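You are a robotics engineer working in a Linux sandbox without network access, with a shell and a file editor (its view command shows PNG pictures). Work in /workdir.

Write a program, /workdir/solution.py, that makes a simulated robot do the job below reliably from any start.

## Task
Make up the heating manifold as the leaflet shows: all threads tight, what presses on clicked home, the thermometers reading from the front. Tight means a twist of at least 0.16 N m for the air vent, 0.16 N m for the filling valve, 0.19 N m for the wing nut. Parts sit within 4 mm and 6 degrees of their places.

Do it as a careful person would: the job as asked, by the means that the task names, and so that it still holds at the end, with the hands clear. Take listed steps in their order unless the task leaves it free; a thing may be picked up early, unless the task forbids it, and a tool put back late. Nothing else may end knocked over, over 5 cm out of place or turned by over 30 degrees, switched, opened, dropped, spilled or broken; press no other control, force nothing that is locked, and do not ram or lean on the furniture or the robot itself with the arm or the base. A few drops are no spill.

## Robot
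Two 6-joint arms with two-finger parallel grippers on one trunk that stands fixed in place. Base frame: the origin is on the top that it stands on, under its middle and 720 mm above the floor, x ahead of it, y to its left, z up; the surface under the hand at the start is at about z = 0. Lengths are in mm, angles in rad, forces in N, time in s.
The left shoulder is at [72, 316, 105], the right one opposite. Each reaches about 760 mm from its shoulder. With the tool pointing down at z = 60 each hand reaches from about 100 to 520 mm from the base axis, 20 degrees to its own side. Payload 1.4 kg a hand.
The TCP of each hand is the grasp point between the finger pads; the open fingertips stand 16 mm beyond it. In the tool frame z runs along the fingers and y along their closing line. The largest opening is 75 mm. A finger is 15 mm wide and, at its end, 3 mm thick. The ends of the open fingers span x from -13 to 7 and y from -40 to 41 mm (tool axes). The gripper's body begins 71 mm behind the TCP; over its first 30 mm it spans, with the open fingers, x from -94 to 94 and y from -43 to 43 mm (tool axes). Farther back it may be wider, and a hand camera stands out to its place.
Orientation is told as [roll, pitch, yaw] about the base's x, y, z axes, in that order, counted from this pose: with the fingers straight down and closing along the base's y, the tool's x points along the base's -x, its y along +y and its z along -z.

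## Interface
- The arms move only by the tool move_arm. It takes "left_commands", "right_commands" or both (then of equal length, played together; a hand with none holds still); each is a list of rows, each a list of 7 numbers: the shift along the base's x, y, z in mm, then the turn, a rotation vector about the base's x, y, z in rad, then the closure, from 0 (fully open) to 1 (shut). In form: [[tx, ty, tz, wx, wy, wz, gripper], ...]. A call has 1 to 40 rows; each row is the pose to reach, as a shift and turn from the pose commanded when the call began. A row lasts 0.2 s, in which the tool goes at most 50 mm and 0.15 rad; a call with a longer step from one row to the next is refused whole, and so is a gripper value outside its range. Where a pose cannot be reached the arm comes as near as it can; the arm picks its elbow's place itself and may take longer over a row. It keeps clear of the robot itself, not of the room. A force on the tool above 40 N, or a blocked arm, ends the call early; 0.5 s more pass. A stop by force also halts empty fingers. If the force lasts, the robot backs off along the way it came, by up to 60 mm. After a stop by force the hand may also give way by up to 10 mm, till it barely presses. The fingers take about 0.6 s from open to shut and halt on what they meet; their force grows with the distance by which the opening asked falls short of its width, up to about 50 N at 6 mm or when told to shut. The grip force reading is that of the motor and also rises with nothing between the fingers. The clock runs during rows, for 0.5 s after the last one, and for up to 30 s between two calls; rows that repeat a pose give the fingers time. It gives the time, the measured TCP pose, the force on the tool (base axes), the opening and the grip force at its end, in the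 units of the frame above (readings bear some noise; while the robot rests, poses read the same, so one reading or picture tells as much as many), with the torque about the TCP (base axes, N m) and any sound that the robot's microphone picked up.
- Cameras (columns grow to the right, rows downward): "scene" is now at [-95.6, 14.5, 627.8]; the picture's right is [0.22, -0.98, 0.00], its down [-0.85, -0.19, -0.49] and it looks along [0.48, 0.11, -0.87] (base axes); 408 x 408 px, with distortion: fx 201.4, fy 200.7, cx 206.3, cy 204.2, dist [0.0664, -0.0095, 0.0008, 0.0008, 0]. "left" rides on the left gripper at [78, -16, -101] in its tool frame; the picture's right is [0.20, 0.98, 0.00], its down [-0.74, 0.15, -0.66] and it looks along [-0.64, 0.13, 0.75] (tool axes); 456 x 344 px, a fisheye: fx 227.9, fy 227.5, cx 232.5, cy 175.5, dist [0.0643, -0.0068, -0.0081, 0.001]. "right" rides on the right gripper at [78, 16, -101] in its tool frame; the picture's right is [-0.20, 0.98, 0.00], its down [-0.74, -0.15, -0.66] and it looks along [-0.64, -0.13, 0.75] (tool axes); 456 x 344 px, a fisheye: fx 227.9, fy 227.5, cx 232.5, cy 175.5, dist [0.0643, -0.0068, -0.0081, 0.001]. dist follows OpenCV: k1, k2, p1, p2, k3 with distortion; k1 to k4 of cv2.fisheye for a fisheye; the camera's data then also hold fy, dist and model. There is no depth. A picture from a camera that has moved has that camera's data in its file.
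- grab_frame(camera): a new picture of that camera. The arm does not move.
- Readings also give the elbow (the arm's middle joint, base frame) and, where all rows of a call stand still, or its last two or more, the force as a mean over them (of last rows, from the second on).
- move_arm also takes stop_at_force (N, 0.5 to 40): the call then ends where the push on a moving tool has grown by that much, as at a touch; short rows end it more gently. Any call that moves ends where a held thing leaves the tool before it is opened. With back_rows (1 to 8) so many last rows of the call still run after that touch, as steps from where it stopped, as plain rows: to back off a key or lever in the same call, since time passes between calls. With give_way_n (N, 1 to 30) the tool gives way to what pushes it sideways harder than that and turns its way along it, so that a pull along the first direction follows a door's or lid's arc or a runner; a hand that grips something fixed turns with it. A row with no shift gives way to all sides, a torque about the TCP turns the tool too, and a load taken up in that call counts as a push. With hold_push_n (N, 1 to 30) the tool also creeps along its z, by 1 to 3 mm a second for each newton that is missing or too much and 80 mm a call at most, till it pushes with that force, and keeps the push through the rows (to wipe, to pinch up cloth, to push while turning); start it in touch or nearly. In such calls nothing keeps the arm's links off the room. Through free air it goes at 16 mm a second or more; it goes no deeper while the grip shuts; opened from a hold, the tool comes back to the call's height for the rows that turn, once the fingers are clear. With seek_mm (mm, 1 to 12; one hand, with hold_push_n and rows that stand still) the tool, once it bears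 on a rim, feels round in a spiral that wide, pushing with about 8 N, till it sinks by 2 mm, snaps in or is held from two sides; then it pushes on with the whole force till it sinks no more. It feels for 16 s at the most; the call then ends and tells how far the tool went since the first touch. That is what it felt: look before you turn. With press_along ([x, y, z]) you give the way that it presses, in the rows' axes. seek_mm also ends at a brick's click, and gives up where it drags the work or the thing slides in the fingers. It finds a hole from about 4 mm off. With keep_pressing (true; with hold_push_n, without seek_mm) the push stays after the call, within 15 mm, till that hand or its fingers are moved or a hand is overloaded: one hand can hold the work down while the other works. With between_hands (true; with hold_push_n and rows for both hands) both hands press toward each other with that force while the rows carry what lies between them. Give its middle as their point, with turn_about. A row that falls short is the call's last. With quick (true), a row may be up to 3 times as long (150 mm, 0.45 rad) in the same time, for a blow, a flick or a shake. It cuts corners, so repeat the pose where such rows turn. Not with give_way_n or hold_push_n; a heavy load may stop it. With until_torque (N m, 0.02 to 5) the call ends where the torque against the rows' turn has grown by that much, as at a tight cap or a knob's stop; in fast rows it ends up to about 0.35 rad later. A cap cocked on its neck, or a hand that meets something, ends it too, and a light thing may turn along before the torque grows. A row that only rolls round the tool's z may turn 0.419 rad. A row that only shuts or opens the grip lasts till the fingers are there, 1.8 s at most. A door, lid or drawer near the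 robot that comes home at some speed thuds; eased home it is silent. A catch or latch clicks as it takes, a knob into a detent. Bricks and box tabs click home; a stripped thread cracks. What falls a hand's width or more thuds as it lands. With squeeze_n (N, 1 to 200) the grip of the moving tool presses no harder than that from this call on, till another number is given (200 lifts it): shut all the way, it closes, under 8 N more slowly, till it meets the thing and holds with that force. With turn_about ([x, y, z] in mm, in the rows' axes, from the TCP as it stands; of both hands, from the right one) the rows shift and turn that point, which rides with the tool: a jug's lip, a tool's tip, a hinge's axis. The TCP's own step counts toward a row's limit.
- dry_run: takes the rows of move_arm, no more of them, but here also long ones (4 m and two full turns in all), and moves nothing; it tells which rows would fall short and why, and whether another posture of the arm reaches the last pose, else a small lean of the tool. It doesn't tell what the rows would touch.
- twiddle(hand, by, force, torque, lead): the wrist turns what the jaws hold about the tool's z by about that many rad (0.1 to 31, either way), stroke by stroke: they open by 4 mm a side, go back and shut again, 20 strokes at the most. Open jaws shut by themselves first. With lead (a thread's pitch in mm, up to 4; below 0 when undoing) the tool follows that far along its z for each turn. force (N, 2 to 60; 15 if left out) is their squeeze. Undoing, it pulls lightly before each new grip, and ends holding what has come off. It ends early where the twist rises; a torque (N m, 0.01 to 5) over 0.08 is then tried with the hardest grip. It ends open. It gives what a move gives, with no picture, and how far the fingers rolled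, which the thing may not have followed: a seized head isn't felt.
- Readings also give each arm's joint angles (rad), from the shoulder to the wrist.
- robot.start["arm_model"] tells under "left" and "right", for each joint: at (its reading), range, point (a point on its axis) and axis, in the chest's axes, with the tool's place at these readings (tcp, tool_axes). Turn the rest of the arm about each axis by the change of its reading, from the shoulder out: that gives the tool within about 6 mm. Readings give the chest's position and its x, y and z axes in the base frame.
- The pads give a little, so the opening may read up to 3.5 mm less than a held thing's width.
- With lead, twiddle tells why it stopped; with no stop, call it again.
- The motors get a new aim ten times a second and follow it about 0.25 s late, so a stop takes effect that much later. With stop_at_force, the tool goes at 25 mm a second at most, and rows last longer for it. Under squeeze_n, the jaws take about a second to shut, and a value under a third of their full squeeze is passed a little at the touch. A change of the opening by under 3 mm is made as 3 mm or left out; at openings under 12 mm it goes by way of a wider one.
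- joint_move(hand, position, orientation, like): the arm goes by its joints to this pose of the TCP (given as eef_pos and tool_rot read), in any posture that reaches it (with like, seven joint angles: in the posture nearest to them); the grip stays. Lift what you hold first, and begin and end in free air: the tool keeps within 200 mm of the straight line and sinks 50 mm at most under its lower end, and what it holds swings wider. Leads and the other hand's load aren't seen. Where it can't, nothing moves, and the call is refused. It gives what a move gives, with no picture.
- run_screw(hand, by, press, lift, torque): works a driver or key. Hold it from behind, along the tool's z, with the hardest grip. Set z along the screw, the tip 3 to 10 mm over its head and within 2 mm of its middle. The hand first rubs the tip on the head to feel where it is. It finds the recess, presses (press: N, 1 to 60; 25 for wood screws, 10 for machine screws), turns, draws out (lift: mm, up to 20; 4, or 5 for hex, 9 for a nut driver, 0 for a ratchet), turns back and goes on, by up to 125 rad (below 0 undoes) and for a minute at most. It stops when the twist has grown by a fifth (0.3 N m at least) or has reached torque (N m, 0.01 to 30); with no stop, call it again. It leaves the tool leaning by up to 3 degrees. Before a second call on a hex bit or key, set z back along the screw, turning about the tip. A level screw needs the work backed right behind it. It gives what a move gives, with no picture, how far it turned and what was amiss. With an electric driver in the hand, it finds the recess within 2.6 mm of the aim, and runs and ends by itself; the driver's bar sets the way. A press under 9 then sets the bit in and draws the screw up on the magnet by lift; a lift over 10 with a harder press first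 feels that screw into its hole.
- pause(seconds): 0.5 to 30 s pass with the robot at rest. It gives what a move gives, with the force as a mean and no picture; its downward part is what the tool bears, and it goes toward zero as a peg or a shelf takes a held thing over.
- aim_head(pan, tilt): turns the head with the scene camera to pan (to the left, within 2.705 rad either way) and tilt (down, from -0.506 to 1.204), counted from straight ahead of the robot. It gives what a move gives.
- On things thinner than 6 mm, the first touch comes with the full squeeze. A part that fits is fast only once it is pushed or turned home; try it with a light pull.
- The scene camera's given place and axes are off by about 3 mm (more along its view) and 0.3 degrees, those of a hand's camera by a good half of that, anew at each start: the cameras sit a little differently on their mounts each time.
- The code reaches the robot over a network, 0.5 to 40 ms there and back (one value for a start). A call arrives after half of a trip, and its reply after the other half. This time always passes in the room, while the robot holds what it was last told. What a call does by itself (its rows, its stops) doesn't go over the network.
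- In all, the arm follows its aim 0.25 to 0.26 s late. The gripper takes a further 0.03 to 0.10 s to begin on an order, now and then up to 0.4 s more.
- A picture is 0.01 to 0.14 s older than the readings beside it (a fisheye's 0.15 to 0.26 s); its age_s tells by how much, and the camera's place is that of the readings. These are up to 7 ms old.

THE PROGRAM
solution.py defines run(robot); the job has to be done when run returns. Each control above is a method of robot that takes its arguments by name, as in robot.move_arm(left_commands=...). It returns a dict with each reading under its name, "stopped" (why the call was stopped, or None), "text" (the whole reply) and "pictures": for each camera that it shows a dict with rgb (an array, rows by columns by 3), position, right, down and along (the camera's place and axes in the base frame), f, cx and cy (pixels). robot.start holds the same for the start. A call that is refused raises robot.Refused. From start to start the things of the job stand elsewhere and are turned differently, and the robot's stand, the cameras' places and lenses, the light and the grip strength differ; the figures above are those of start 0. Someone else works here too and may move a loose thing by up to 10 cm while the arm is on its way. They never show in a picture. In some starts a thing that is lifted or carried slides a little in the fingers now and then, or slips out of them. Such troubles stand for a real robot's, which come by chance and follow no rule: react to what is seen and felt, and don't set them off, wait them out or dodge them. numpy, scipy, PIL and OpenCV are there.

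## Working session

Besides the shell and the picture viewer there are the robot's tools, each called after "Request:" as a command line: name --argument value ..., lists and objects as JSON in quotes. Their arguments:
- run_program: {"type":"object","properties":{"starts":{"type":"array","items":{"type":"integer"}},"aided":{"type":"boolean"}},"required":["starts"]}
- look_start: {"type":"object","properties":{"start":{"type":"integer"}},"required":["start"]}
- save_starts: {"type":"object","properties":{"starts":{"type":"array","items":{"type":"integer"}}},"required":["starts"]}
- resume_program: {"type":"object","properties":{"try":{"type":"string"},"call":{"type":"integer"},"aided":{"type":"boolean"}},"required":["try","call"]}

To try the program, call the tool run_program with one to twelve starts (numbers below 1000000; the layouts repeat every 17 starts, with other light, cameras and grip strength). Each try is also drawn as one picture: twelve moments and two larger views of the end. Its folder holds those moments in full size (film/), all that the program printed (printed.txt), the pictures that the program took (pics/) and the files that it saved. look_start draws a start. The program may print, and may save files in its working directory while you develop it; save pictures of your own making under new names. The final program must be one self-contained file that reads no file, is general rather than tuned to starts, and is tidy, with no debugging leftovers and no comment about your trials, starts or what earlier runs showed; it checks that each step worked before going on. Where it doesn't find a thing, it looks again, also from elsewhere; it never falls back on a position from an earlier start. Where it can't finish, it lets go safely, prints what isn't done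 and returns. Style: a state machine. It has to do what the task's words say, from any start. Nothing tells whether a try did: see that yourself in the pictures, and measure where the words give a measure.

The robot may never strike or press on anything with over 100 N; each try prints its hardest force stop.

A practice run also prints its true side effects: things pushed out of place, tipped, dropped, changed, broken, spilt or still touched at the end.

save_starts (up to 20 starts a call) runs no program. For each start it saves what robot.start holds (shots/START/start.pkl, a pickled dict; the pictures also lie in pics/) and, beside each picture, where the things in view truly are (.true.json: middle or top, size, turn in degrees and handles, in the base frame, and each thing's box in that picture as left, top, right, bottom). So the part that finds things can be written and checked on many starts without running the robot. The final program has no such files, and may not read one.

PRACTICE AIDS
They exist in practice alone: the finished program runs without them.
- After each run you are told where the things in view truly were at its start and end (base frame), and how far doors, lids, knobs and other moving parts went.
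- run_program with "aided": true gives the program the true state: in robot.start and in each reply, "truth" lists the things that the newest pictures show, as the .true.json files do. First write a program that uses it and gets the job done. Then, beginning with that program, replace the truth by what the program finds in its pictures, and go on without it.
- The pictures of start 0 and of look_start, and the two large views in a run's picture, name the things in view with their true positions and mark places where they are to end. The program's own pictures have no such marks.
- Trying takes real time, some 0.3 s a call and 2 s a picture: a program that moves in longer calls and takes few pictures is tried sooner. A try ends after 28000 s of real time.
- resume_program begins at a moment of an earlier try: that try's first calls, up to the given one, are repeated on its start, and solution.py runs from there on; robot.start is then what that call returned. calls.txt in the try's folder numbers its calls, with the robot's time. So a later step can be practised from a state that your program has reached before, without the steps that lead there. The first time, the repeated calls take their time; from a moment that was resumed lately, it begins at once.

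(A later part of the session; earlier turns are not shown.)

```bash
cd /workdir; cat src/f_arm.py
```

```text
# ---------------------------------------------------------------------------------------------- an arm

STIFFNESS = np.array([80e3, 80e3, 80e3, 10e3, 10e3, 10e3])
FLEX = np.array([1.0, 1.2, 2.5, 5.0, 5.0, 5.0]) * 1e-6
FRICTION = np.array([0.005, 0.008, 0.019, 0.0215, 0.0185, 0.0145])
SCATTER = np.array([0.0013, 0.008, 0.008, 0.003, 0.0022, 0.0025])
PLAY = np.array([0.0025, 0.0015, 0.001, 0.001, 0.001, 0.0015])
SCRUB_PUSH = 4.5
USUAL_ERROR = np.r_[np.zeros(6), 0, 0, -4, 0, -0.018, 0, 0.005, 0.008, 0.008]
ERROR_SPREAD = np.r_[0.012, 0.015, 0.02, 0.05, 0.035, 0.05, 10, 10, 4, 0.01, 0.008, 0.012, 0.004, 0.008, 0.006]


class Trouble(Exception):
    """A step didn't go as planned; the state machine decides how to go on."""


class NoWay(Trouble):
    """A place can't be come at; the arm is still in free air."""


class Slipped(Trouble):
    """The load has left the fingers."""


class Unseen(Trouble):
    """The manifold is not where it was thought to be."""


def say(*words):
    print(*words, flush=True)


def reported_pose(reply, hand):
    roll, pitch, yaw = reply[hand + '_tool_rot']
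    return pose(reply[hand + '_eef_pos'], rotation(yaw * EZ) @ rotation(pitch * EY) @ rotation(roll * EX) @ TOOL_DOWN)


def roll_pitch_yaw(T):
    R = T[:3, :3] @ TOOL_DOWN
    return [math.atan2(R[2, 1], R[2, 2]), -math.asin(R[2, 0]), math.atan2(R[1, 0], R[0, 0])]


class Arm:
    """One arm: its readings, the error of those readings, and moves that allow for the joints' friction.

    Joint angles are as the motors read them; tool poses are true ones. error holds the joints' offsets, the shift
    and turn of the trunk, and the sag of three joints.
    """

    def __init__(self, robot, hand):
        self.robot, self.hand = robot, hand
        self.error, self.sense = USUAL_ERROR.copy(), np.zeros(6)
        self.mount = self.told_mount = inverse(reported_pose(robot.start, hand)) @ Picture(robot.start['pictures'][hand]).pose
        self.q = self.aim = backward(hand, reported_pose(robot.start, hand))
        self.opening, self.adrift = OPEN, True
        self.load, self.held, self.firm, self.heard = None, None, True, ''
        self.note(robot.start)

    def note(self, reply, aims=()):
        """Takes in the readings after a call that led through these aims."""
        q = refined(self.hand, np.delete(reply[self.hand + '_joint angles'], 2), reported_pose(reply, self.hand), 0.0004)
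        middle, band = self.aim_for(q, 0) - q, self.friction(q)
        for aim in aims:
            step = np.clip(self.q, aim - middle - band, aim - middle + band) - self.q
            self.sense, self.q = np.clip(self.sense + step / PLAY, -1, 1), self.q + step
        if not len(aims):
            self.sense = np.clip(self.sense + (q - self.q) / PLAY, -1, 1)
        self.q, self.reply = q, reply
        self.width, self.twist = reply[self.hand + '_width'], reply[self.hand + '_moment'][2]
        self.push = reply.get(self.hand + '_mean force', reply[self.hand + '_force'])[2]
        self.heard += str(reply.get('heard') or '')

    @staticmethod
    def deviation(q, error):
        fore, pitch = np.sin(q[..., 1] + q[..., 2] - CRANK), np.sin(q[..., 1:4].sum(-1))
        sag = np.zeros_like(q)
        sag[..., 1:4] = error[12:] * np.stack([np.sin(q[..., 1]) + 0.6 * fore, fore + 0.33 * pitch, pitch], -1)
        return error[:6] + sag

    def slackened(self):
        """The joint angles less the play that the last movement has left and the flex under the load."""
        return self.q - PLAY * self.sense - FLEX * self.bearing(self.q)

    def tool(self, q=None, error=None, links=False):
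        q, error = self.slackened() if q is None else q, self.error if error is None else error
        T, centres = forward(self.hand, q + self.deviation(q, error), True)
        trunk = self.trunk(error)
        return (trunk @ T, apply(trunk, centres)) if links else trunk @ T

    @staticmethod
    def trunk(error):
        return nudged(shift(z=CHEST), error[6:12]) @ shift(z=-CHEST)

    def joints(self, T):
        q = backward(self.hand, inverse(self.trunk(self.error)) @ T)
        return q - self.deviation(q, self.error)

    def near_joints(self, T):
        """Joint angles that put the TCP at T, with the tool leaning outward where the wrist can't bend far enough."""
        T = np.array(T)
        for _ in range(5):
            q = self.joints(T)
            excess = np.clip(np.maximum(q[..., 3] - HIGHEST[3] + 0.07, 0.2 * (LOWEST[2] + 0.07 - q[..., 2])), 0, 0.3)
            turn = SIDE[self.hand] * q[..., 0]
            axis = np.cross(np.stack([np.sin(turn), -np.cos(turn), 0 * turn], -1)[..., None, :], -np.eye(3))
            lean = 0.6 * excess[..., None, None]
            T[..., :3, :3] = (np.eye(3) + np.sin(lean) * axis + (1 - np.cos(lean)) * axis @ axis) @ T[..., :3, :3]
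        return self.joints(T)

    def rows(self, aims, opening, step=44.0):
        """Rows for move_arm that lead from the present aim through these aims, and the aim of each row."""
        dense = [self.aim]
        for goal in aims:
            for count in itertools.count(1):
                piece = np.linspace(dense[-1], goal, count + 1)
                T = forward(self.hand, piece)
                if (np.linalg.norm(np.diff(T[:, :3, 3], axis=0), axis=1).max() < step
                        and np.linalg.norm(np.diff(T[:, :3, :3], axis=0), axis=(1, 2)).max() < step / 230):
                    break
            dense += list(piece[1:])
        T = forward(self.hand, np.array(dense))
        steps = np.array([difference(A, T[0]) for A in T])
        for before, step in zip(steps, steps[1:]):
            if length(step[3:] - before[3:]) > pi:
                step[3:] -= 2 * pi * unit(step[3:])
        return [[*map(float, step), 1 - opening / OPEN] for step in steps[1:]], dense[1:]

    def send(self, aims, opening=None, rest=0, step=44.0, **options):
        """Leads the motors' aim through the given joint angles, then lets rest rows pass."""
        self.opening = self.opening if opening is None else float(np.clip(opening, 0, OPEN))
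        aims = [np.clip(q, LOWEST + 0.004, HIGHEST - 0.004) for q in aims]
        aims += aims[-1:] * rest
        while aims:
            rows, aims = self.rows(aims, self.opening, step)
            count = next((k for k, row in enumerate(rows) if k == 40 or length(row[3:6]) > 2.9), len(rows))
            self.note(self.robot.move_arm(**{self.hand + '_commands': rows[:count]}, **options), aims[:count])
            if self.reply['stopped'] or 'short' in self.reply['text']:
                self.aim, self.adrift = self.q, True
                why = self.reply['stopped'] or 'it fell short'
                raise (Slipped if 'left the tool' in why else Trouble)(f'the {self.hand} arm was stopped ({why})')
            self.aim, aims = aims[count - 1], aims[count:]

    def would_pass(self, path):
        """Whether the robot's own guard lets the arm follow this path."""
        rows = self.rows(path, self.opening, 70.0)[0]
        rows = rows[::-1][::math.ceil(len(rows) / 40)][::-1]
        try:
            return 'short' not in self.robot.dry_run(**{self.hand + '_commands': rows})['text']
        except self.robot.Refused:
            return False

    def anchor(self):
        """Sets the motors' aim outright: move_arm only shifts it, and after a stop or a long way it is not quite known."""
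        aim = np.clip(self.aim_for(self.q, 0) if self.adrift else self.aim, LOWEST + 0.01, HIGHEST - 0.01)
        T, self.adrift = forward(self.hand, aim), False
        try:
            self.note(self.robot.joint_move(hand=self.hand, position=T[:3, 3].tolist(), orientation=roll_pitch_yaw(T),
                                            like=np.insert(aim, 2, 0).tolist()))
            self.aim = aim
        except self.robot.Refused as refusal:
            say('trouble:', refusal)

    def back_off(self, height, opening):
        """After a stop: eases off, sets the fingers and goes straight up."""
        self.anchor()
        self.grip(opening)
        self.rise(height)

    def torques(self, q, force, point, torque=(0, 0, 0)):
        """The joints' torques (N mm) with which the tool exerts a force at this point of its own, and a torque."""
        lever = forward(self.hand, q)[:3, :3] @ point
        return jacobian(self.hand, q).T @ np.r_[force, np.cross(lever, force) + torque]

    def lead(self, q, force, point, torque=(0, 0, 0)):
        """How far the aim must run ahead of q for the tool to exert them without moving."""
        return self.torques(q, force, point, torque) * (1 / STIFFNESS + FLEX)

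    def bearing(self, q):
        """The joints' torques that carry the load."""
        if self.load is None:
            return np.zeros(6)
        return self.torques(q, self.load.kind.weight * EZ, apply(self.held, self.load.kind.middle))

    def friction(self, q):
        """How far each joint lags behind its aim; at the shoulder this grows with the weight that it bears."""
        weight = abs(sin(q[1]) + 0.6 * sin(q[1] + q[2] - CRANK) + 0.2 * sin(q[1:4].sum()))
        return FRICTION + np.eye(6)[1] * 0.016 * weight

    def aim_for(self, q, way):
        """The aim that brings the joints to q when they move this way (-1, 0 or 1 each)."""
        band = self.friction(q)
        return q + self.bearing(q) / STIFFNESS + way * band - 0.2 * (band - FRICTION)

    def follow(self, path, opening=None, rest=3, step=44.0, exact=False, halt=0):
        """Moves along a path of postures, each joint's aim running ahead by its lag.

        exact takes that lag up before each leg, and halt is the number of rows for which it waits at each corner.
        """
        aims, last, way = [], self.q, np.zeros(6)
        for q in path:
            q = q + FLEX * self.bearing(q)
            before, way = way, np.where(np.abs(q - last) > 0.004, np.sign(q - last), 0)
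            aims += aims[-1:] * halt + [self.aim_for(last, 0.8 * way)] * int(exact and (way != before).any())
            aims.append(self.aim_for(q, way))
            last = q
        self.send(aims, opening, rest, step)

    def jog(self, steps, extra=0.0):
        """A small move of some joints, while the others stay at rest in the middle of their friction."""
        start, way = self.q, np.sign(steps)
        count = int(np.abs(steps).max() / 0.012) + 2
        self.send([self.aim_for(start + t * steps, way * min(1.0, 0.75 + t)) + t * way * extra
                   for t in np.linspace(0, 1, count)], rest=3)

    def raised(self, q, heights):
        """The postures with the TCP at these heights straight above that of q; far out, only shoulder and wrist move."""
        start, postures = forward(self.hand, q)[:3, 3], np.tile(q, (len(heights), 1))
        outward = (start - arm_base(self.hand)) * (1, 1, 0)
        if length(outward) < 190:
            return backward(self.hand, np.array([shift(z=h) @ forward(self.hand, q) for h in heights]))
        outward = unit(outward)
        for _ in range(4):
            T, centres = forward(self.hand, postures, True)
            miss = start + np.outer(heights, EZ) - T[:, :3, 3]
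            shoulder, knuckle = (T[:, :3, 3] - centres[:, k] for k in (0, 2))
            postures[:, 1] -= miss[:, 2] / np.maximum(shoulder @ outward, 90)
            miss = start - forward(self.hand, postures)[:, :3, 3]
            postures[:, 3] -= miss @ outward / np.maximum(-knuckle[:, 2], 150)
            postures[:, 3] = np.minimum(postures[:, 3], max(q[3], HIGHEST[3] - 0.04))
        return postures

    def correction(self, goal, point, slack):
        """Joint steps that bring the tool to goal, and the miss that remains if only the shoulder moves.

        point is the tool's point that matters most, slack what may be missed there (3 shifts, 3 turns). The shoulder
        is always free, as it makes the last way down; other joints move only where that is worth their scatter.
        """
        lowered, offset = self.slackened(), shift(*point)
        for _ in range(3):
            lowered[1] += (goal @ offset - self.tool(lowered) @ offset)[2, 3] / self.sink(lowered, point)
        T = self.tool(lowered)
        J = self.rates(lowered, point)
        miss = difference(goal @ offset, T @ offset)
        A, b, best = J / slack[:, None], miss / slack, (np.inf, None)
        for mask in itertools.product((0, 1), (1,), (0, 1), (0, 1), (0, 1), (0, 1)):
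            steps = np.linalg.solve((A.T @ A) * np.outer(mask, mask) + np.eye(6) * 50, (A.T @ b) * mask)
            noise = (np.delete(A, 2, 0) * SCATTER * mask)[:, [0, 2, 3, 4, 5]]
            cost = length(b - A @ steps) ** 2 + (noise ** 2).sum() + 0.15 * sum(mask)
            best = min(best, (cost, steps), key=lambda pair: pair[0])
        return best[1] + lowered - self.slackened(), miss

    def rates(self, q, point):
        """The shift of a point of the tool and the tool's turn for a unit step of each joint."""
        J = jacobian(self.hand, q)
        J[:3] += np.cross(J[3:].T, forward(self.hand, q)[:3, :3] @ point).T
        return J

    def sink(self, q, point):
        """How far a point of the tool moves up for a unit step of the shoulder."""
        T, centres = forward(self.hand, q, True)
        return -max(float((apply(T, point) - centres[0]) @ unit(centres[0] - arm_base(self.hand))), 60.0)

    def approach(self, goal, point, slack, above, opening=None):
        """From over goal, comes straight down till the tool is this far above it."""
        q, height = self.slackened() + self.correction(goal, point, slack)[0], (self.tool() - goal)[2, 3]
        self.follow(self.raised(q, np.linspace(height, above, int(abs(height - above) / 15) + 2)), opening, step=14.0, exact=True)

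    def rise(self, height, opening=None):
        heights = np.linspace(0, height, int(height / 12) + 2)[1:]
        self.follow(self.raised(self.slackened(), heights), opening, step=16.0, exact=True)

    def steer(self, goal, point, slack, tries=6):
        """Trims the posture until lowering the shoulder alone leads to goal. Gives the miss that remains."""
        extra = np.zeros(6)
        for _ in range(tries):
            steps, miss = self.correction(goal, point, slack)
            steps[1], start = 0, self.q
            if not steps.any() or length(miss / slack) < 1:
                return miss
            below = (goal - self.tool(self.slackened() + steps))[2] @ (*point, 1)
            steps[1] = (below > -1) * (below + 3) / self.sink(self.q, point)
            self.jog(steps + PLAY * (np.sign(steps) - self.sense) * (steps != 0), extra)
            stuck = (steps != 0) & ((self.q - start) * np.sign(steps) < 0.4 * np.abs(steps))
            extra = np.where(stuck, extra + 0.18 * FRICTION, extra / 2)
        return self.correction(goal, point, slack)[1]

    def lower(self, height, point, within=1.5):
        """Lowers a point of the tool to this height with the shoulder alone; gives how far above it stays."""
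        for attempt in range(3):
            above = apply(self.tool(), point)[2] - height
            if above < within or attempt == 2:
                return above
            self.jog(np.eye(6)[1] * above / -self.sink(self.q, point), 0.005 * attempt)

    def scrub(self, point, radius, turn, first):
        """Rubs the load to and fro on the rim that it rests on, with the wrist; says whether it has sunk in.

        The strokes form a star of this radius that begins at the heading first; turn is a wiggle about the upright.
        """
        centre, drag, top = self.q, 1.2, None
        J = self.rates(centre, point)
        wrist = np.vstack([np.zeros((3, 3)), np.linalg.pinv(J[[0, 1, 5], 3:] * [[1], [1], [100]], 0.02) * (1, 1, 100)])
        for k in range(11):
            reach = (radius + 0.45 * drag + 0.5) * (k > 0)
            azimuth = first + (k - 1) * 0.8 * pi + (k > 5) * 0.2 * pi
            start, goal = self.q, centre + wrist @ (reach * cos(azimuth), reach * sin(azimuth), turn * (k % 3 - 1))
            goal[:3] = start[:3]
            stroke, way = (J[:3] @ (goal - start)) * (1, 1, 0), np.tanh((goal - start) / 0.003) + np.eye(6)[1]
            force = drag * unit(stroke) * (k > 0) - SCRUB_PUSH * EZ
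            lead = self.torques(start, force, point) / STIFFNESS
            self.send([self.aim_for(start + t * (goal - start), way) + lead for t in (0.25, 0.5, 0.75, 1)], rest=1)
            height, short = apply(self.tool(), point)[2], (J[:3] @ (goal - self.q)) @ unit(stroke)
            log('     scrub', k, 'at', (J[:3] @ (self.q - centre)), 'short', short, 'drag', drag, 'F', self.push)
            top = height if top is None else top
            if height < top - 3:
                break
            drag = float(np.clip(drag + 0.17 * short * (k > 0), 0.3, 7))
        self.send([self.aim_for(np.r_[self.q[:3], centre[3:]], np.eye(6)[1])], rest=2)
        return height < top - 3

    def bear_down(self, point, most):
        """Pushes the load straight down, harder and harder till it is heard to snap home, and eases off again."""
        q = self.q
        for force in np.arange(8, most + 4, 3):
            self.send([self.aim_for(q, 0) + self.lead(q, -force * EZ, point)], rest=3)
            log('     press', force, 'F', self.push, 'z', apply(self.tool(), point)[2], self.heard)
            if self.snapped() or self.push > most:
                break
        q = self.q - FLEX * self.torques(self.q, -force * EZ, point)
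        self.send([self.aim_for(q, 0) + self.lead(q, -f * EZ, point) for f in np.linspace(force, 0, 5)], rest=2)

    def snapped(self):
        return 'snap' in self.heard or 'click' in self.heard

    def grip(self, opening):
        self.send([self.aim_for(self.q, 0)], opening, rest=3)

    def look(self):
        """A picture from the hand's camera, with the camera's true pose and the hand's own shape."""
        picture = Picture(self.robot.grab_frame(camera=self.hand)['pictures'][self.hand])
        self.q = refined(self.hand, self.q, picture.pose @ inverse(self.told_mount), 0.001)
        picture.arm, picture.q, picture.opening = self, self.slackened(), self.width
        picture.update()
        return picture

    def find_mount(self, pictures):
        """Measures where the camera really sits on the hand, from how it sees the fingers."""
        steps = []
        for picture in pictures:
            shape, T = picture.hand[0]
            fit = fit_edges(picture, shape, T, information([2.5] * 3 + [0.003] * 3), ground=ANY, spans=(12, 8, 5, 3, 2))
            if fit.support > 0.7:
                steps.append(difference(inverse(fit.pose), self.mount))
        if steps:
            self.mount = nudged(self.mount, np.median(steps, 0))


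class Calibration:
    """Fits the errors of both arms' readings to what their cameras have seen.

    sightings are (picture, Fit) of the plate. landmarks are parts at rest, each with the height of its middle and a
    list of (picture, ray); the rays must meet at that height. The arms share all errors but the joints' offsets.
    """

    def __init__(self, arms):
        self.arms, self.sightings, self.landmarks = arms, [], []
        self.usual, self.spread = (np.r_[v[:6], v] for v in (USUAL_ERROR, ERROR_SPREAD))
        self.errors = self.usual.copy()

    def share(self, arm, errors):
        first = 6 * self.arms.index(arm)
        return np.r_[errors[first:first + 6], errors[12:]]

    def solve(self, plate):
        steps = self.spread * 1e-3
        for _ in range(3):
            @functools.lru_cache(None)
            def cameras(view):
                return np.array([view.arm.tool(view.q, self.share(view.arm, self.errors + step))
                                 for step in (0, *np.diag(steps))]) @ view.arm.mount

            terms = []
            for view, fit in self.sightings:
                seen = inverse(cameras(view)) @ plate
                J = np.array([difference(T, seen[0]) for T in seen[1:]]).T / steps
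                spread = 4 * fit.cov + J[:, :12] @ J[:, :12].T * 0.0015 ** 2 + np.diag([0.2] * 3 + [6e-6] * 3)
                terms.append((J, difference(fit.pose, seen[0]), np.linalg.inv(spread)))
            for height, views in self.landmarks:
                T = np.array([cameras(view) for view, _ in views])
                rays = np.einsum('neij,nj->nei', T[..., :3, :3], np.array([ray for _, ray in views]))
                p = (T[..., :3, 3] + rays * (height - T[..., 2:3, 3]) / rays[..., 2:])[..., :2]
                for spot in p - p.mean(0):
                    terms.append(((spot[1:] - spot[0]).T / steps, -spot[0], np.eye(2) / 1.3 ** 2))
            matrix = np.diag(1 / self.spread ** 2)
            vector = matrix @ (self.usual - self.errors)
            for J, miss, weight in terms:
                weight = weight / max(1.0, math.sqrt(miss @ weight @ miss / len(miss)) / 2)
                matrix, vector = matrix + J.T @ weight @ J, vector + J.T @ weight @ miss
            self.errors = self.errors + np.linalg.solve(matrix, vector)
        for arm in self.arms:
            arm.error = self.share(arm, self.errors)
```

```bash
cd /workdir; cat src/h_plan.py
```

```text
# ------------------------------------------------------------------------------------------- planning

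HOVER = 45.0
REGRASP_COST = 4.0
BENCH_HALF = 530.0


class Move:
    """One pick and place: the arm, the part, the number of the grasp and the opening before it.

    stops are the poses in which the part may be set down on the bench; they are None if it goes to its place.
    """

    def __init__(self, arm, part, number, opening, stops, cost):
        self.arm, self.part, self.number, self.opening, self.stops, self.cost = arm, part, number, opening, stops, cost


def load_points(arm):
    return None if arm.load is None else apply(arm.held, arm.load.kind.hull)


def column(arm, T, heights):
    """The postures with the tool at these heights above T."""
    return arm.near_joints(np.array([shift(z=h) @ T for h in heights]))


def posture_cost(arm, T):
    """How awkward it is to work with the tool at T; infinite where the arm can't."""
    q = arm.joints(T)
    room = leeway(q)
    return np.where(room > 0.04, 1.5 * ramp(-room, -0.2, -0.04) ** 2 + ramp(-q[..., 2], -0.85, -0.4) ** 2
                    + 2 * (1 + T[..., 2, 2]), np.inf)


def bench_cost(kind, T, numbers=slice(None)):
    """For grasps of a part that rests at T: how near the hand comes to the bench, and how lopsided it holds."""
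    tools, widths, loose = T @ kind.grasps[numbers], kind.widths[numbers], kind.loose[numbers]
    cost = np.full(len(tools), np.inf)
    suited = np.where(loose, abs(T[2, 2] - kind.rests[-1][2, 2]) < 0.5, np.abs(tools[:, 2, 1]) < (0.55 if kind.round else 0.2))
    index = np.nonzero(suited & (tools[:, 2, 2] < -0.4))[0]
    for width in np.unique(widths[index]):
        some = index[widths[index] == width]
        balls = hand_balls('right', round(min(width + 16, OPEN)))
        height = apply(tools[some], balls[:, :3])[..., 2] - balls[:, 3]
        tips, body = height[:, balls[:, 2] > -12].min(1), height[:, balls[:, 2] <= -12].min(1)
        cost[some] = np.where((tips > 0.5) & (body > 2.5), 2 * ramp(-body, -14, -2.5) ** 2 + ramp(-tips, -3, 0), np.inf)
    return cost + 8 * tools[:, 2, 1] ** 2 + 4.0 * loose


def view_cost(T):
    """How poorly the camera tells where a part lies between the fingers, when it looks along the bench."""
    return 2 * ramp(-T[..., 2, :3] @ unit(CAMERA * (1, 0, 1)), -0.55, -0.2) ** 2


def failure_cost(part, arm, tools):
    """How often the arm has failed to get hold of the part with its tool turned much like each of these."""
    return sum((3.0 * (np.linalg.norm(tools[:, :3, :3] - tool[:3, :3], axis=(1, 2)) < 0.5)
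                for hand, tool in part.failures if hand == arm.hand), np.zeros(len(tools)))


def mount_cost(arm, kind, T):
    """Beyond posture_cost: pressing and turning go best with the wrist above the work, and turning with it wound back."""
    cost = posture_cost(arm, T) + 1.5 * ramp(-arm.joints(T)[..., 2], -0.95, -0.5) ** 2
    if kind.joint != 'lay':
        wrist = TOOL * T[..., :2, 2] + (kind.joint == 'press') * TOOL_OFFSET * T[..., :2, 0]
        cost = cost + (np.linalg.norm(wrist, axis=-1) / 55) ** 4
    if kind.joint == 'screw':
        cost = cost + 0.4 * (SIDE[arm.hand] * arm.joints(T)[..., 5] - LOWEST[5])
    return cost


class Planner:
    """Chooses grasps, places to set a part down on the way, and paths."""

    def __init__(self, room):
        self.room, self.barred = room, []
        self.random = np.random.default_rng(1)
        self.views = self.random.uniform([-1.5, -0.6, 0.6, 0.0, 0.8, -1.9], [1.7, 1.1, 2.3, 1.45, 2.34, 1.9], (24000, 6))

    def route(self, arm, goal, opening, beyond=()):
        """A clear path to the posture goal, or None. The robot's guard has to let it pass, and the postures beyond it."""
        start, load = arm.q, load_points(arm)
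        ends = self.room.clearance(arm, np.array([start, goal]), opening, load=load)
        if ends[1] < 0 or leeway(goal) < 0.02:
            return None
        swing = np.array([550, 550, 450, 300, 250, 130]) + (0 if load is None else np.abs(load).max())
        marks = np.array([0 * CAMERA, CAMERA])

        def clear(a, b, most, slope):
            """Near either end the gap may be small; it has to grow with the level distance from there."""
            q = np.linspace(a, b, int(np.abs(b - a) @ swing / 22) + 3)
            spots = apply(arm.tool(np.r_[[start, goal], q]), marks)[..., :2]
            away = np.linalg.norm(spots[2:, None] - spots[:2], axis=3).max(2)
            need = np.minimum((np.minimum(ends, 3 + most / 4) - 2 + slope * away).min(1), most)
            return all((self.room.clearance(arm, q[k::4], opening, load=load, most=most + 1) > need[k::4]).all()
                       for k in (2, 0, 1, 3))

        def lifted(q, height, upright):
            return column(arm, arm.tool(q), [height])[0] if upright else arm.raised(q, [height])[0]

        def trials(count):
            yield []
            for level, upright in itertools.product((110, 150, 200, 260), (False, True)):
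                up = [lifted(q, max(20.0, level - arm.tool(q)[2, 3]), upright) for q in (start, goal)]
                yield from ([up[1]], [up[0]], up)
            for k in range(count):
                up = [lifted(q, self.random.uniform(20, 160), k % 2) for q in (start, goal)]
                via = (up[0] + up[1]) / 2 + self.random.normal(0, 1, 6) * (0.35, 0.2, 0.3, 0.3, 0.3, 0.5)
                yield [up[0], via, up[1]]

        refusals = 0
        for most, slope, count in ((30, 0.3, 8), (16, 0.2, 40), (8, 0.06, 40)):
            for vias in trials(count):
                path = [start, *(np.clip(q, LOWEST + 0.05, HIGHEST - 0.05) for q in vias), goal]
                if all(clear(a, b, most, slope) for a, b in zip(path, path[1:])):
                    if arm.would_pass(path[1:] + list(beyond)):
                        return path[1:]
                    refusals += 1
                    if refusals > 6:
                        return None
        return None

    def room_cost(self, arm, T, opening, part, width, present):
        """How tight it is for the hand to come down to T, close to this width on the part and go up again.

        It is infinite where the hand would touch anything; present says whether the part is in the open fingers' way.
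        """
        q = arm.raised(arm.joints(T), (0, 15, 30, HOVER))
        if any(other is arm and np.abs(posture - q[0]).max() < 0.2 for other, posture in self.barred):
            return np.inf
        gap = self.room.clearance(arm, q, opening, None if present else part, tips=6.0).min()
        if gap < 1 or leeway(q).min() < 0.02 or self.room.clearance(arm, q[:2], width, part, tips=6.0).min() < 0.5:
            return np.inf
        return 3 * ramp(-gap, -7, -1) ** 2

    def best_tool(self, arm, tools, cost, part, width, spares, present=False, most=10):
        """Of these tool poses, each with a cost so far, the one that is best with the room it finds.

        Gives its whole cost, its number and the best opening; that is width and one of the spares, the first if it can.
        """
        best = np.inf, None, None
        for k in np.argsort(cost)[:most]:
            for rank, opening in enumerate(np.minimum(width + np.array(spares), OPEN)):
                if cost[k] + 0.4 * rank < best[0]:
                    total = cost[k] + 0.4 * rank + self.room_cost(arm, tools[k], opening, part, width, present)
                    best = (total, k, opening) if total < best[0] else best
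        return best

    def placing(self, arm, part, targets, grip, width, final, most=24):
        """Of the poses in which the part may be set down with this grasp, the number of the best and its cost."""
        tools = targets @ grip
        cost = mount_cost(arm, part.kind, tools) if final else posture_cost(arm, tools) + 8 * tools[:, 2, 1] ** 2
        cost, k, _ = self.best_tool(arm, tools, cost, part, width, [12], most=most)
        return k, cost

    def margins(self, part, poses):
        """How much room there is to spare around the part in each of these poses on the bench."""
        room = self.room
        hull = apply(poses, part.kind.hull[:16 + int(part.kind.size.max() / 7)])
        gaps = [room.gap(hull.reshape(-1, 3), part, 50.0, bench=False).reshape(hull.shape[:2]), room.from_bars(hull) - 30,
                BENCH_HALF - np.abs(hull[..., 1] - room.plate.pose[1, 3]), hull[..., 0] - 20]
        gaps += [np.linalg.norm(hull[..., :2] - foot[:2], axis=2) - 105 for foot in (*map(arm_base, SIDE), 0 * EX)]
        return np.min(gaps, (0, 2), initial=50)

    def stations(self, part, rests):
        """Free places on the bench for the part in each of these ways to rest, with a cost for each."""
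        kind, room, bulky = part.kind, self.room, part.kind.size.max() > 300
        spots = np.array([(x, y, 0.0) for x in range(130, 531, 25) for y in range(-550, 551, 25)])
        reach = np.min([np.linalg.norm(spots[:, :2] - arm_base(hand)[:2], axis=1) for hand in SIDE], 0)
        gap = np.minimum(room.gap(spots + 20 * EZ, part, 110.0, bench=False), room.from_bars(spots) - 25)
        gap -= kind.size[:2].min() / 2
        keep = (reach > (150 if bulky else 190)) & (reach < 440) & (gap > (7 if bulky else 22)) & room.on_bench(spots)
        spots, poses, costs = spots[keep][np.argsort(-gap[keep])], [], []
        for rest in rests:
            chosen = []
            for yaw in [0] if kind.alike and rest is kind.rests[0] else np.arange(0, 2 * pi, pi / (12 if bulky else 6)):
                T = np.array([shift(*spot) @ spin(EZ, yaw) @ rest for spot in spots]).reshape(-1, 4, 4)
                gap, first = self.margins(part, T), len(chosen)
                for k in np.argsort(-gap, kind='stable'):
                    if gap[k] > 7 and all(length((T[k] - other)[:2, 3]) > 45 for other, _ in chosen[first:]):
                        chosen.append((T[k], 1.5 * ramp(-gap[k], -50, -14) ** 2 + 3 * ramp(-gap[k], -14, -7)))
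            poses.append(np.array([T for T, _ in chosen]).reshape(-1, 4, 4))
            shaky = 7.0 * any(rest is other for other in kind.rests[2:])
            costs += [cost + shaky + length((T - part.pose)[:2, 3]) / 600
                      + 3.0 * sum(length((T - stay)[:3, 2:] * (40, 1)) < 30 for stay in part.stays) for T, cost in chosen]
        return poses, np.array(costs)

    def visit_costs(self, kind, poses, families=slice(None)):
        """For each arm, pose (all resting alike) and family of grasps: the cost of working there, were nothing in the way."""
        costs = np.full((len(self.room.arms), len(poses), kind.family.max() + 1), np.inf, np.float32)
        base = bench_cost(kind, poses[0])
        usable = np.nonzero((base < np.inf) & np.isin(kind.family, np.arange(costs.shape[2])[families]))[0]
        for a, arm in enumerate(self.room.arms):
            for some in batches(usable, 1 + 20000 // len(poses)):
                cost = posture_cost(arm, poses[:, None] @ kind.grasps[some]) + base[some]
                for k, family in enumerate(kind.family[some]):
                    costs[a, :, family] = np.minimum(costs[a, :, family], cost[:, k])
        return costs

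    @staticmethod
    def cheapest_way(kind, poses, visits, tolls, mounts, least):
        """The cost and the steps (arm, place, family) from place 0 to the goal (place -1), with least to two stops.

        A part may be stood up leaning a little, that is with the tool placed as for a steeper family.
        """
        steeper = [np.arange(len(kind.steeper))]
        for _ in kind.leaning_costs[1:]:
            steeper.append(kind.steeper[steeper[-1]])
        steeper, lying = np.array(steeper), poses[:, 2, 2] < 0.7
        extra = np.where(np.outer(lying, kind.leaning_costs), np.inf, kind.leaning_costs)
        drops, onward, values = visits, [mounts], []
        for families, cost in zip(steeper[1:], np.float32(extra.T[1:])):
            drops = np.minimum(drops, visits[..., families] + cost[:, None])
        for _ in range(2):
            values.append(np.float32((visits + onward[-1][:, None]).min((0, 2)) + tolls))
            onward.append((drops + values[-1][:, None]).min(1))
        totals = [(visits[:, 0] + cost).min() if stops >= least else np.inf for stops, cost in enumerate(onward)]
        steps, place = [], 0
        for stops in range(int(np.argmin(totals)), -1, -1):
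            a, family = np.unravel_index(np.argmin(visits[:, place] + onward[stops]), mounts.shape)
            steps.append((a, place, family))
            place = int(np.argmin(drops[a, :, family] + values[stops - 1])) if stops else -1
            lean = np.argmin(visits[a, place, steeper[:, family]] + extra[place]) if stops else 0
            steps.append((a, place, steeper[lean, family]))
        return min(totals), steps

    def plan(self, part, goal, least=0):
        """The next move on the part's cheapest way to its goal with at least so many stops, or None.

        The way is first sought as if nothing stood about; then the room at each of its steps is checked.
        """
        kind, arms = part.kind, self.room.arms
        goals, poses, tolls, loose = goal @ kind.turns, part.pose[None], np.array([np.inf]), kind.loose[kind.first]
        mounts = np.full((len(arms), len(loose)), np.inf, np.float32)
        mounts[:, ~loose] = [mount_cost(arm, kind, goals[:, None] @ kind.grasps[kind.first[~loose]]).min(0) for arm in arms]
        visits, checked, widened = self.visit_costs(kind, poses), {}, False
        for _ in range(500):
            total, steps = self.cheapest_way(kind, poses, visits, tolls, mounts, least)
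            if total > REGRASP_COST + 2 and not widened:
                stations, costs = self.stations(part, kind.rests)
                start = np.where(loose, visits[:, 0].min(0), 0)
                useful = start <= min(np.sort(start[loose])[:60].max(initial=0), 99)
                visits = np.concatenate([visits] + [self.visit_costs(kind, T, useful) for T in stations if len(T)], 1)
                poses, tolls, widened = np.concatenate([poses] + stations), np.r_[tolls, costs + REGRASP_COST], True
                continue
            if total == np.inf:
                break
            unchecked = [step for step in steps if step not in checked]
            if not unchecked:
                (a, _, _), (_, place, family) = steps[:2]
                number, opening = checked[steps[0]]
                tools = poses[place] @ kind.grasps[kind.family == family]
                return Move(arms[a], part, number, opening, None if place < 0 else tools @ inverse(kind.grasps[number]), total)
            a, place, family = step = unchecked[0]
            members, width = np.nonzero(kind.family == family)[0], kind.widths[kind.first[family]]
            if place < 0:
                checked[step], mounts[a, family] = self.placing(arms[a], part, goals, kind.grasps[members[0]], width, True)
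                continue
            tools = poses[place] @ kind.grasps[members]
            cost = posture_cost(arms[a], tools) + bench_cost(kind, poses[place], members)
            if place == 0:
                cost = cost + view_cost(tools) + failure_cost(part, arms[a], tools)
            part.pose = poses[place]
            visits[a, place, family], k, opening = self.best_tool(arms[a], tools, cost, part, width, [22, 14], True)
            part.pose = poses[0]
            checked[step] = None if k is None else (members[k], opening)
        return None

    def viewpoints(self, arm, picture, points):
        """Postures in free air, and for each how well its camera would see each of the points (0 to 1)."""
        T = arm.tool(self.views)
        camera = T @ arm.mount
        keep = (T[:, 2, 3] > 135) & (T[:, 2, 2] < -0.55) & (camera[:, 2, 3] > 190) & (camera[:, 2, 3] < 330)
        sweep, sight = Sweep(picture, []), []
        sweep.open = cv2.erode(sweep.open.astype(np.uint8), np.ones((11, 11), np.uint8), borderValue=0) > 0
        for some in batches(camera[keep], 200):
            p = apply(inverse(some), points).astype(np.float32)
            distance = np.linalg.norm(p, axis=2)
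            steep = (some[:, 2, 3, None] - points[:, 2]) / distance
            sight.append(np.float32(sweep.shows(picture.pixels(p)) * ramp(-distance, -440, -310) * ramp(steep, 0.45, 0.65)))
        return self.views[keep], np.concatenate(sight)
```

```bash
cd /workdir; cat src/j_hands.py src/l_job.py
```

```text
# ------------------------------------------------------------------------------------- handling parts

PAD = np.array([0.0, 0.0, 8.0])
GRASP_SLACK = np.array([1.8, 1.8, 2, 0.06, 0.06, 0.05])
WIDE_SPANS, NARROW_SPANS = (14, 9, 6, 4, 2.5, 2), (6, 4, 2.5, 2)


def dial_upright(part, picture, T):
    """The pose T of a part; that of a thermometer is turned to suit its dial, if the picture shows that clearly."""
    if not part.kind.dial:
        return T
    turned, clarity = dial_heading(picture, T)
    log('   dial', clarity, 'turn', difference(turned, T)[5])
    return turned if clarity > (0.3 if length(difference(turned, T)) < 0.12 else 0.45) else T


class Handling(Bench):
    """Taking parts up and setting them down, guided by the hand's camera."""

    def remeasure(self, part, picture, spans, reaches=()):
        """Fits a part anew where it is thought to lie, or else within one of these reaches of that.

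        Says whether it is there, or may be, being hidden.
        """
        kind, bodies = part.kind, self.room.bodies(part)
        others = picture.hand + in_camera(picture, bodies)

        def quality(found):
            return found.fit.support * colour_share(picture, kind, found.fit.pose, others)[0] * (found.fit.count > 14)

        best = first = max((Sweep(picture, None).measure(kind, part.pose @ turn, others, spans) for turn in kind.mix_ups), key=quality)
        hidden = colour_share(picture, kind, inverse(picture.pose) @ part.pose, others)[1] < 0.45
        for reach, enough in zip(reaches, (0.3, 0.3) if len(kind.rests) == 1 else (0.7, 0.3)):
            if quality(best) < enough and not hidden:
                rivals = Sweep(picture, bodies).parts(kind, lambda p: np.linalg.norm((p - part.middle)[:, :2], axis=1) < reach,
                                                      bodies, 3, self.room.floor(part.middle), 2 + reach / 50)
                best = max([best] + rivals, key=lambda f: quality(f) * math.sqrt(f.fit.count) * (1.15 if f is first else 1))
        log('   remeasure', kind.name, 'q', quality(best), 'first', quality(first), 'hidden', hidden, 'n', best.fit.count, 'moved', difference(best.pose, part.pose))
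        if quality(best) < 0.3:
            return hidden
        part.pose, part.picture, part.merit = dial_upright(part, picture, best.pose), None, max(part.merit, quality(best))
        if not kind.round and part.rest is not kind.rests[0]:
            level = part.settled(part.middle + EZ)
            part.pose = shift(*(part.middle - apply(level, kind.middle))) @ level
        return True

    def locate(self, part, picture):
        """Measures a part and its loose neighbours in a picture from close by; says whether it may be there."""
        for other in self.room.loose():
            if other is not part and length(other.middle - part.middle) < 110:
                self.remeasure(other, picture, (9, 6, 4, 2.5, 2))
        return self.remeasure(part, picture, WIDE_SPANS, (35, 140) if part.place is None else ())

    def forget(self, part, near):
        """Gives up a part that is not where it was thought to be; it is to be sought near this point."""
        self.room.parts.remove(part)
        self.trail = near
        if part.place is not None:
            part.place.part, part.place = None, None

    def lose(self, arm):
        """Looks below the hand for the load that has slipped out of it."""
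        part, arm.load = arm.load, None
        self.forget(part, arm.tool()[:3, 3] * (1, 1, 0))
        arm.back_off(25, part.kind.widths[0] + 22)
        self.take_in(arm.look(), [part.kind])
        log('   LOST', part.kind.name, self.trail, [(p.middle.round(), round(p.merit, 2)) for p in self.room.loose(part.kind)])

    def take_hold(self, move):
        """Closes the fingers on the move's part."""
        arm, part, kind = move.arm, move.part, move.part.kind
        grasps, width = kind.grasps[kind.family == kind.family[move.number]], kind.widths[move.number]
        planned = part.pose @ kind.grasps[move.number]

        def nearest_grasp():
            grip = min(grasps, key=lambda G: length((part.pose @ G - planned)[:3, :3]))
            if kind.round or part.rest is kind.rests[0]:
                return grip
            tips = apply(part.pose @ grip, hand_balls(arm.hand, round(width))[:, :3])[:, 2].min() - self.room.floor(part.middle)
            return grip @ shift(z=np.clip(tips + 0.2, 0, 4))

        self.hover(arm, planned, HOVER, move.opening)
        if not (self.locate(part, arm.look()) or self.room.doubted(part) or part.place and part.place.threaded):
            self.room.phantoms.append(part)
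            self.forget(part, part.middle)
            raise Trouble(f'the {kind.name} is not where it was')
        goal = part.pose @ nearest_grasp()
        if length(difference(goal, planned) / np.repeat([16, 0.3], 3)) > 1:
            raise Trouble(f'the {kind.name} lies otherwise than thought')
        arm.approach(goal, PAD, GRASP_SLACK, 7)
        self.remeasure(part, arm.look(), NARROW_SPANS)
        grip = nearest_grasp()
        goal = part.pose @ grip
        miss = arm.steer(goal, PAD, GRASP_SLACK)
        above = arm.lower(apply(goal, PAD)[2], PAD)
        off = difference(inverse(arm.tool()) @ goal, np.eye(4))
        if above > 6:
            log('  blocked', kind.name, 'above', above, 'F', arm.push)
            part.failures.append((arm.hand, goal))
            self.planner.barred.append((arm, arm.joints(goal)))
            arm.rise(HOVER - min(above, 25))
            raise Trouble(f'the hand does not get down to the {kind.name}')
        arm.grip(0)
        log('  grip', kind.name, 'above', above, 'off', off, 'width', arm.width, 'of', width, 'loose', kind.loose[move.number], 'F', arm.push)
        arm.firm = not kind.loose[move.number]
        if not (width - 6 if arm.firm else 4) < arm.width < width + 4:
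            part.failures.append((arm.hand, goal))
            empty = arm.width < 4
            arm.grip(move.opening)
            arm.rise(HOVER)
            if empty and part.merit < 0.35 or len(part.failures) > 3:
                self.room.phantoms.append(part)
                self.forget(part, part.middle)
            raise Trouble(f'the fingers did not close on the {kind.name} as they should')
        if not arm.firm and len(kind.rests) == 1:
            grip = min(kind.grasps[~kind.loose], key=lambda G: length((G - grip)[:3, :3]))
        part.picture, part.views = None, []
        arm.load, arm.held = part, shift(off[0], 0, off[2]) @ spin(EY, off[4]) @ inverse(grip)

    def measure_hold(self, arm, picture, doubting=False):
        """Measures how a firmly held load sits in the fingers; unless it is on its seat, it may have slid far."""
        if arm.width < 3:
            raise Slipped(f'the {arm.load.kind.name} has slipped out of the fingers')
        if not arm.firm:
            return
        kind, to_camera = arm.load.kind, inverse(arm.mount)
        others = picture.hand + in_camera(picture, self.room.bodies())

        def fitted(T, give, spans):
            lever = apply(to_camera, PAD) - T[:3, 3]
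            prior = information([give, 0.5, give, 0.012, give / 35, 0.012], to_camera[:3, :3], lever)
            twist = np.r_[0, 0, 0, T[:3, 2]] * 0.1 * (kind.joint == 'screw' and not kind.round)
            return fit_edges(picture, kind.shape, T, np.linalg.inv(np.linalg.inv(prior) + np.outer(twist, twist)), others, spans=spans)

        fit = first = fitted(to_camera @ arm.held, 1.5, (10, 7, 4, 2.5, 2))
        if doubting or fit.support < 0.65 and arm.load.place is None:
            slides = [shift(x, 0, z) @ shift(*PAD) @ spin(EY, turn) @ shift(*-PAD)
                      for turn in (0, -0.3, 0.3) for x in (0, -8, 8) for z in (-6, 0, 7, 14)]
            fits = sorted((fitted(to_camera @ slide @ arm.held, 6, (14, 9, 5)) for slide in slides), key=lambda f: -f.count)
            fits = [fit] + [fitted(f.pose, 3, (7, 4, 2.5, 2)) for f in fits[:6]]
            fit = max(fits, key=lambda f: f.count * (1.5 - 0.3 * doubting if f is first else 1) * (f.support > 0.45 or f is first))
        log('   hold', kind.name, 'sup', fit.support, 'first', first.support, 'n', fit.count, 'moved', difference(arm.mount @ fit.pose, arm.held), 'w', arm.width)
        if fit.support > 0.42:
            arm.held = arm.mount @ inverse(picture.pose) @ dial_upright(arm.load, picture, picture.pose @ fit.pose)

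    def carry(self, arm, targets, final, height):
        """Takes the load to this height over the best of the targets, and gives the number of that."""
        for _ in range(4):
            k, _ = self.planner.placing(arm, arm.load, targets, inverse(arm.held), arm.width, final, 60)
            if k is None:
                break
            try:
                self.hover(arm, targets[k] @ inverse(arm.held), height)
                return k
            except NoWay:
                continue
        raise NoWay(f'there is no room to set the {arm.load.kind.name} down')

    @staticmethod
    def let_go(arm, T):
        """Opens the fingers on a part that rests at T, and leaves it."""
        arm.load.pose, arm.load = T, None
        arm.grip(arm.width + 16)
        arm.rise(HOVER)

    @staticmethod
    def landed(arm, poses):
        """These poses of the load, lowered till it, or else a finger, meets the bench."""
        balls = hand_balls(arm.hand, round(arm.width + 12))
        fingers = apply(inverse(arm.held), balls[balls[:, 2] > -2, :3])
        lowest = np.minimum(apply(poses, arm.load.shape.corners)[..., 2].min(1), apply(poses, fingers)[..., 2].min(1) + 1)
        return np.array([shift(z=-z) @ T for z, T in zip(lowest, poses)])

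    def lay_down(self, arm, stops):
        """Sets the load down on the bench in one of these poses, or near one."""
        part, random = arm.load, self.planner.random
        slack = np.array([4, 4, 2, 0.03, 0.03, min(0.1, 8 / part.kind.size.max())])
        stops = self.landed(arm, stops)
        try:
            k = self.carry(arm, stops, False, 30)
        except NoWay:
            steps = random.uniform(-1, 1, (60, 6)) * (12, 12, 0, 0, 0, 0.15)
            stops = np.array([nudged(stops[random.integers(len(stops))], step) for step in steps])
            stops = stops[self.planner.margins(part, stops) > 4]
            k = self.carry(arm, stops, False, 30)
        self.measure_hold(arm, arm.look())
        stop, point = self.landed(arm, stops[k:k + 1])[0], apply(arm.held, part.kind.middle)
        goal = stop @ inverse(arm.held)
        arm.approach(goal, point, slack, 8)
        miss = arm.steer(goal, point, slack)
        above = arm.lower(apply(goal, point)[2] - 2, point)
        log('  set down', part.kind.name, 'miss', miss, 'above', above, 'F', arm.push, 'lean', angle_between(stop[:3, 2], EZ))
        part.pose, part.failures, part.stays = arm.tool() @ arm.held, [], part.stays + [stop]
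        self.let_go(arm, part.settled(part.middle + EZ))
        self.locate(part, arm.look())


# --------------------------------------------------------------------------------------------- the job

MOST_TRIES, MOST_SETBACKS, MOST_TIME = 20, 150, 11000


class Job(Joining):
    """The state machine. Each state is a method that gives the next one; any Trouble leads to recover.

    survey -> clear -> choose -> pick -> offer -> fasten -> check -> choose ... -> finish
    A part that is in the way, or can't be fitted as it lies, goes by set_down; one that is not found is sought in search.
    """

    def __init__(self, robot):
        super().__init__(robot)
        self.places = leaflet_places()
        self.place = self.move = self.trouble = None
        self.setbacks, self.in_a_row, self.shifts, self.searched = 0, 0, 0, set()

    def run(self, state=None):
        state = state or self.survey
        while state is not None:
            try:
                log('STATE', state.__name__)
                state = state()
            except (Trouble, self.robot.Refused) as trouble:
                say('trouble:', trouble)
                log('TROUBLE', trouble)
                self.trouble, self.setbacks, self.in_a_row = trouble, self.setbacks + 1, self.in_a_row + 1
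                state = self.recover if self.setbacks < MOST_SETBACKS and self.in_a_row < 8 else self.finish

    def survey(self):
        self.take_stock()
        return self.clear

    def clear(self):
        """Moves parts away from where the bars will overhang the plate."""
        room = self.room
        for part in room.loose() * (not room.mounted()):
            margin = 8 if 'bar' in part.kind.name or part.kind is self.places[0].kind else 32
            if part.merit > 0.2 and self.shifts < 10 and room.from_bars(apply(part.pose, part.kind.hull)).min() < margin:
                self.place = next(place for place in self.places if place.kind is part.kind)
                self.move, self.shifts = self.planner.plan(part, self.place.pose(room.plate), 1), self.shifts + 1
                log('CLEAR', part.kind.name, part.middle, self.move and self.move.cost)
                if self.move is not None:
                    return self.pick
        return self.choose

    def choose(self):
        """Takes up the leaflet's next step and plans the next move for it."""
        room = self.room
        place = next((place for place in self.places if not place.done and place.tries < MOST_TRIES), None)
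        if place is None or max(arm.reply['t'] for arm in self.arms) > MOST_TIME or any(
                not other.done and other.step < place.step and other.kind.joint == 'lay' for other in self.places):
            return self.finish
        if place is not self.place:
            self.planner.barred = []
        self.place, self.in_a_row = place, 0
        place.tries += 1
        parts = [place.part] if place.part else sorted(room.loose(place.kind), key=lambda part: -part.merit)
        parts = [part for part in parts if part.merit > 0.2] or parts[:place.kind in self.searched]
        self.move = self.turning_move(place.part) if place.part and place.kind.joint == 'screw' else None
        for part in sorted(parts, key=lambda part: length(part.middle - room.plate.pose[:3, 3]) - 400 * min(part.merit, 0.5)):
            if self.move is not None and (part.place or self.move.cost < REGRASP_COST + 2):
                break
            move = self.planner.plan(part, place.pose(room.plate))
            if move is not None and (self.move is None or move.cost < self.move.cost) and not (part.place and move.stops is not None):
                self.move = move
        if self.move is not None:
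            m = self.move
            log('PLAN', place.label, m.part.middle, 'merit', m.part.merit, m.arm.hand, 'cost', m.cost, 'final', m.stops is None, 'tilt', angle_between((m.part.pose @ m.part.kind.grasps[m.number])[:3, 2], -EZ))
            return self.pick
        log('NO PLAN', place.label, [part.middle for part in parts])
        self.planner.barred = []
        self.places.sort(key=lambda other: (other.step, other is place))
        for part in parts:
            if part.place is None:
                self.forget(part, part.middle)
        return self.search

    def search(self):
        self.look_for(self.place.kind, self.trail)
        self.searched.add(self.place.kind)
        self.place.tries += 2 * (not self.room.loose(self.place.kind))
        return self.choose

    def pick(self):
        arm, part = self.move.arm, self.move.part
        self.take_hold(self.move)
        self.in_a_row = 0
        if part.place is not None:
            arm.heard = ''
            self.sight_seat(arm, self.place)
            return self.fasten
        arm.rise(HOVER)
        self.measure_hold(arm, arm.look())
        return self.offer if self.move.stops is None else self.set_down

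    def set_down(self):
        self.lay_down(self.move.arm, self.move.stops)
        return self.clear

    def offer(self):
        self.put_on(self.move.arm, self.place)
        self.place.part, self.move.part.place = self.move.part, self.place
        return self.fasten

    def fasten(self):
        arm, place = self.move.arm, self.place
        if place.kind.joint == 'press':
            self.press_home(arm, place)
        place.fast = place.kind.joint != 'screw' or self.screw_home(arm, place)
        self.let_go(arm, self.left_at(arm))
        return self.check

    def left_at(self, arm):
        """Where the load stands on its place."""
        place = self.place
        turn = heading((inverse(place.seen) @ arm.tool() @ arm.held)[:3, 0]) * (place.kind.joint == 'screw')
        height = np.clip(self.above(arm, place), 0, place.kind.lodged) * (not place.fast)
        return shift(z=height) @ place.pose(self.room.plate) @ place.turn @ spin(EZ, turn)

    def check(self):
        """Looks at the part that has just been left on the manifold, and decides whether the step is done."""
        place, part = self.place, self.place.part
        seat = place.pose(self.room.plate) @ place.turn
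        T = self.measure_seated(part, self.move.arm.look())
        if T is not None and place.kind.joint == 'lay':
            place.fast = length(T[:3, 3]) < 4.5 and length(difference(T, np.eye(4))[3:]) < 0.1
        elif T is not None:
            place.fast &= length(T[:2, 3]) < 8 and angle_between(T[:3, 2], EZ) < 0.2
        if place.fast:
            place.done = True
            if T is not None and not place.kind.round:
                part.pose = seat @ shift(*T[:2, 3] * ('bar' in place.label)) @ spin(EZ, heading(T[:3, 0]))
            say('done:', place.label)
            log('DONE', place.label)
        elif T is not None:
            part.pose = seat @ T
            if place.kind.joint == 'lay' or T[2, 3] > place.kind.lodged + 2 and not place.threaded:
                part.place = place.part = None
        elif not place.threaded:
            self.forget(part, part.middle)
        return self.choose

    def recover(self):
        """Frees the arms after a setback, and goes on from what the hand then holds."""
        for arm in self.arms:
            part, place, empty = arm.load, self.place, isinstance(self.trouble, Slipped) or arm.width < 3
            if part is not None and place.seen is not None and self.move.stops is None:
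                dropped_on = empty and length(self.offset(arm, place)[:2]) < 12
                if dropped_on or place.threaded or part.place is not None and self.above(arm, place) < place.kind.lodged + 2:
                    place.part, part.place, place.fast = part, place, arm.snapped()
                    part.pose, arm.load = self.left_at(arm), None
                else:
                    part.place = place.part = None
            if arm.load is None and place is not None and place.part is not None and arm is self.move.arm and not place.done:
                arm.back_off(HOVER, max(arm.opening, place.kind.widths[0] + 16))
                return self.check
            if arm.load is not None and empty:
                self.lose(arm)
            elif arm.adrift:
                arm.back_off(30, 0 if arm.load else max(arm.opening, arm.width + 16))
        if not self.calibrated:
            return self.survey
        if isinstance(self.trouble, Unseen):
            self.planner.barred.append((self.move.arm, self.move.arm.q))
            self.find_manifold()
        if self.move is None or self.move.arm.load is None:
            if isinstance(self.trouble, NoWay):
                self.place.tries -= 0.75
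            return self.clear
        if self.move.stops is None and self.in_a_row < 2 and not isinstance(self.trouble, NoWay):
            return self.offer
        self.move.stops = self.refuges(self.move.part)
        return self.set_down

    def refuges(self, part):
        """Poses on the bench in which the load may be left; a round one is to lie as it did when it was taken up."""
        T = part.settled(part.middle + EZ)
        rests = [shift(*-T[:2, 3]) @ T] if part.kind.round else part.kind.rests[:2]
        stops = np.concatenate(self.planner.stations(part, rests)[0])
        if self.in_a_row > 3:
            self.planner.barred = []
        return np.r_[stops, T[None]] if self.room.from_bars(T[:3, 3]) > 40 else stops

    def finish(self):
        """Takes the hands clear, with nothing in them, and says what is not done."""
        for arm in self.arms:
            try:
                if arm.load is not None and arm.load.place is None:
                    self.lay_down(arm, self.refuges(arm.load))
                elif arm.load is not None or arm.adrift:
                    arm.load = None
                    arm.back_off(HOVER, arm.width + 16)
                self.park(arm)
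            except (Trouble, self.robot.Refused) as trouble:
                say('trouble:', trouble)
        undone = [place.label for place in self.places if not place.done]
        say('not done: ' + ', '.join(undone) if undone else 'the manifold is made up')


def run(robot):
    Job(robot).run()
```

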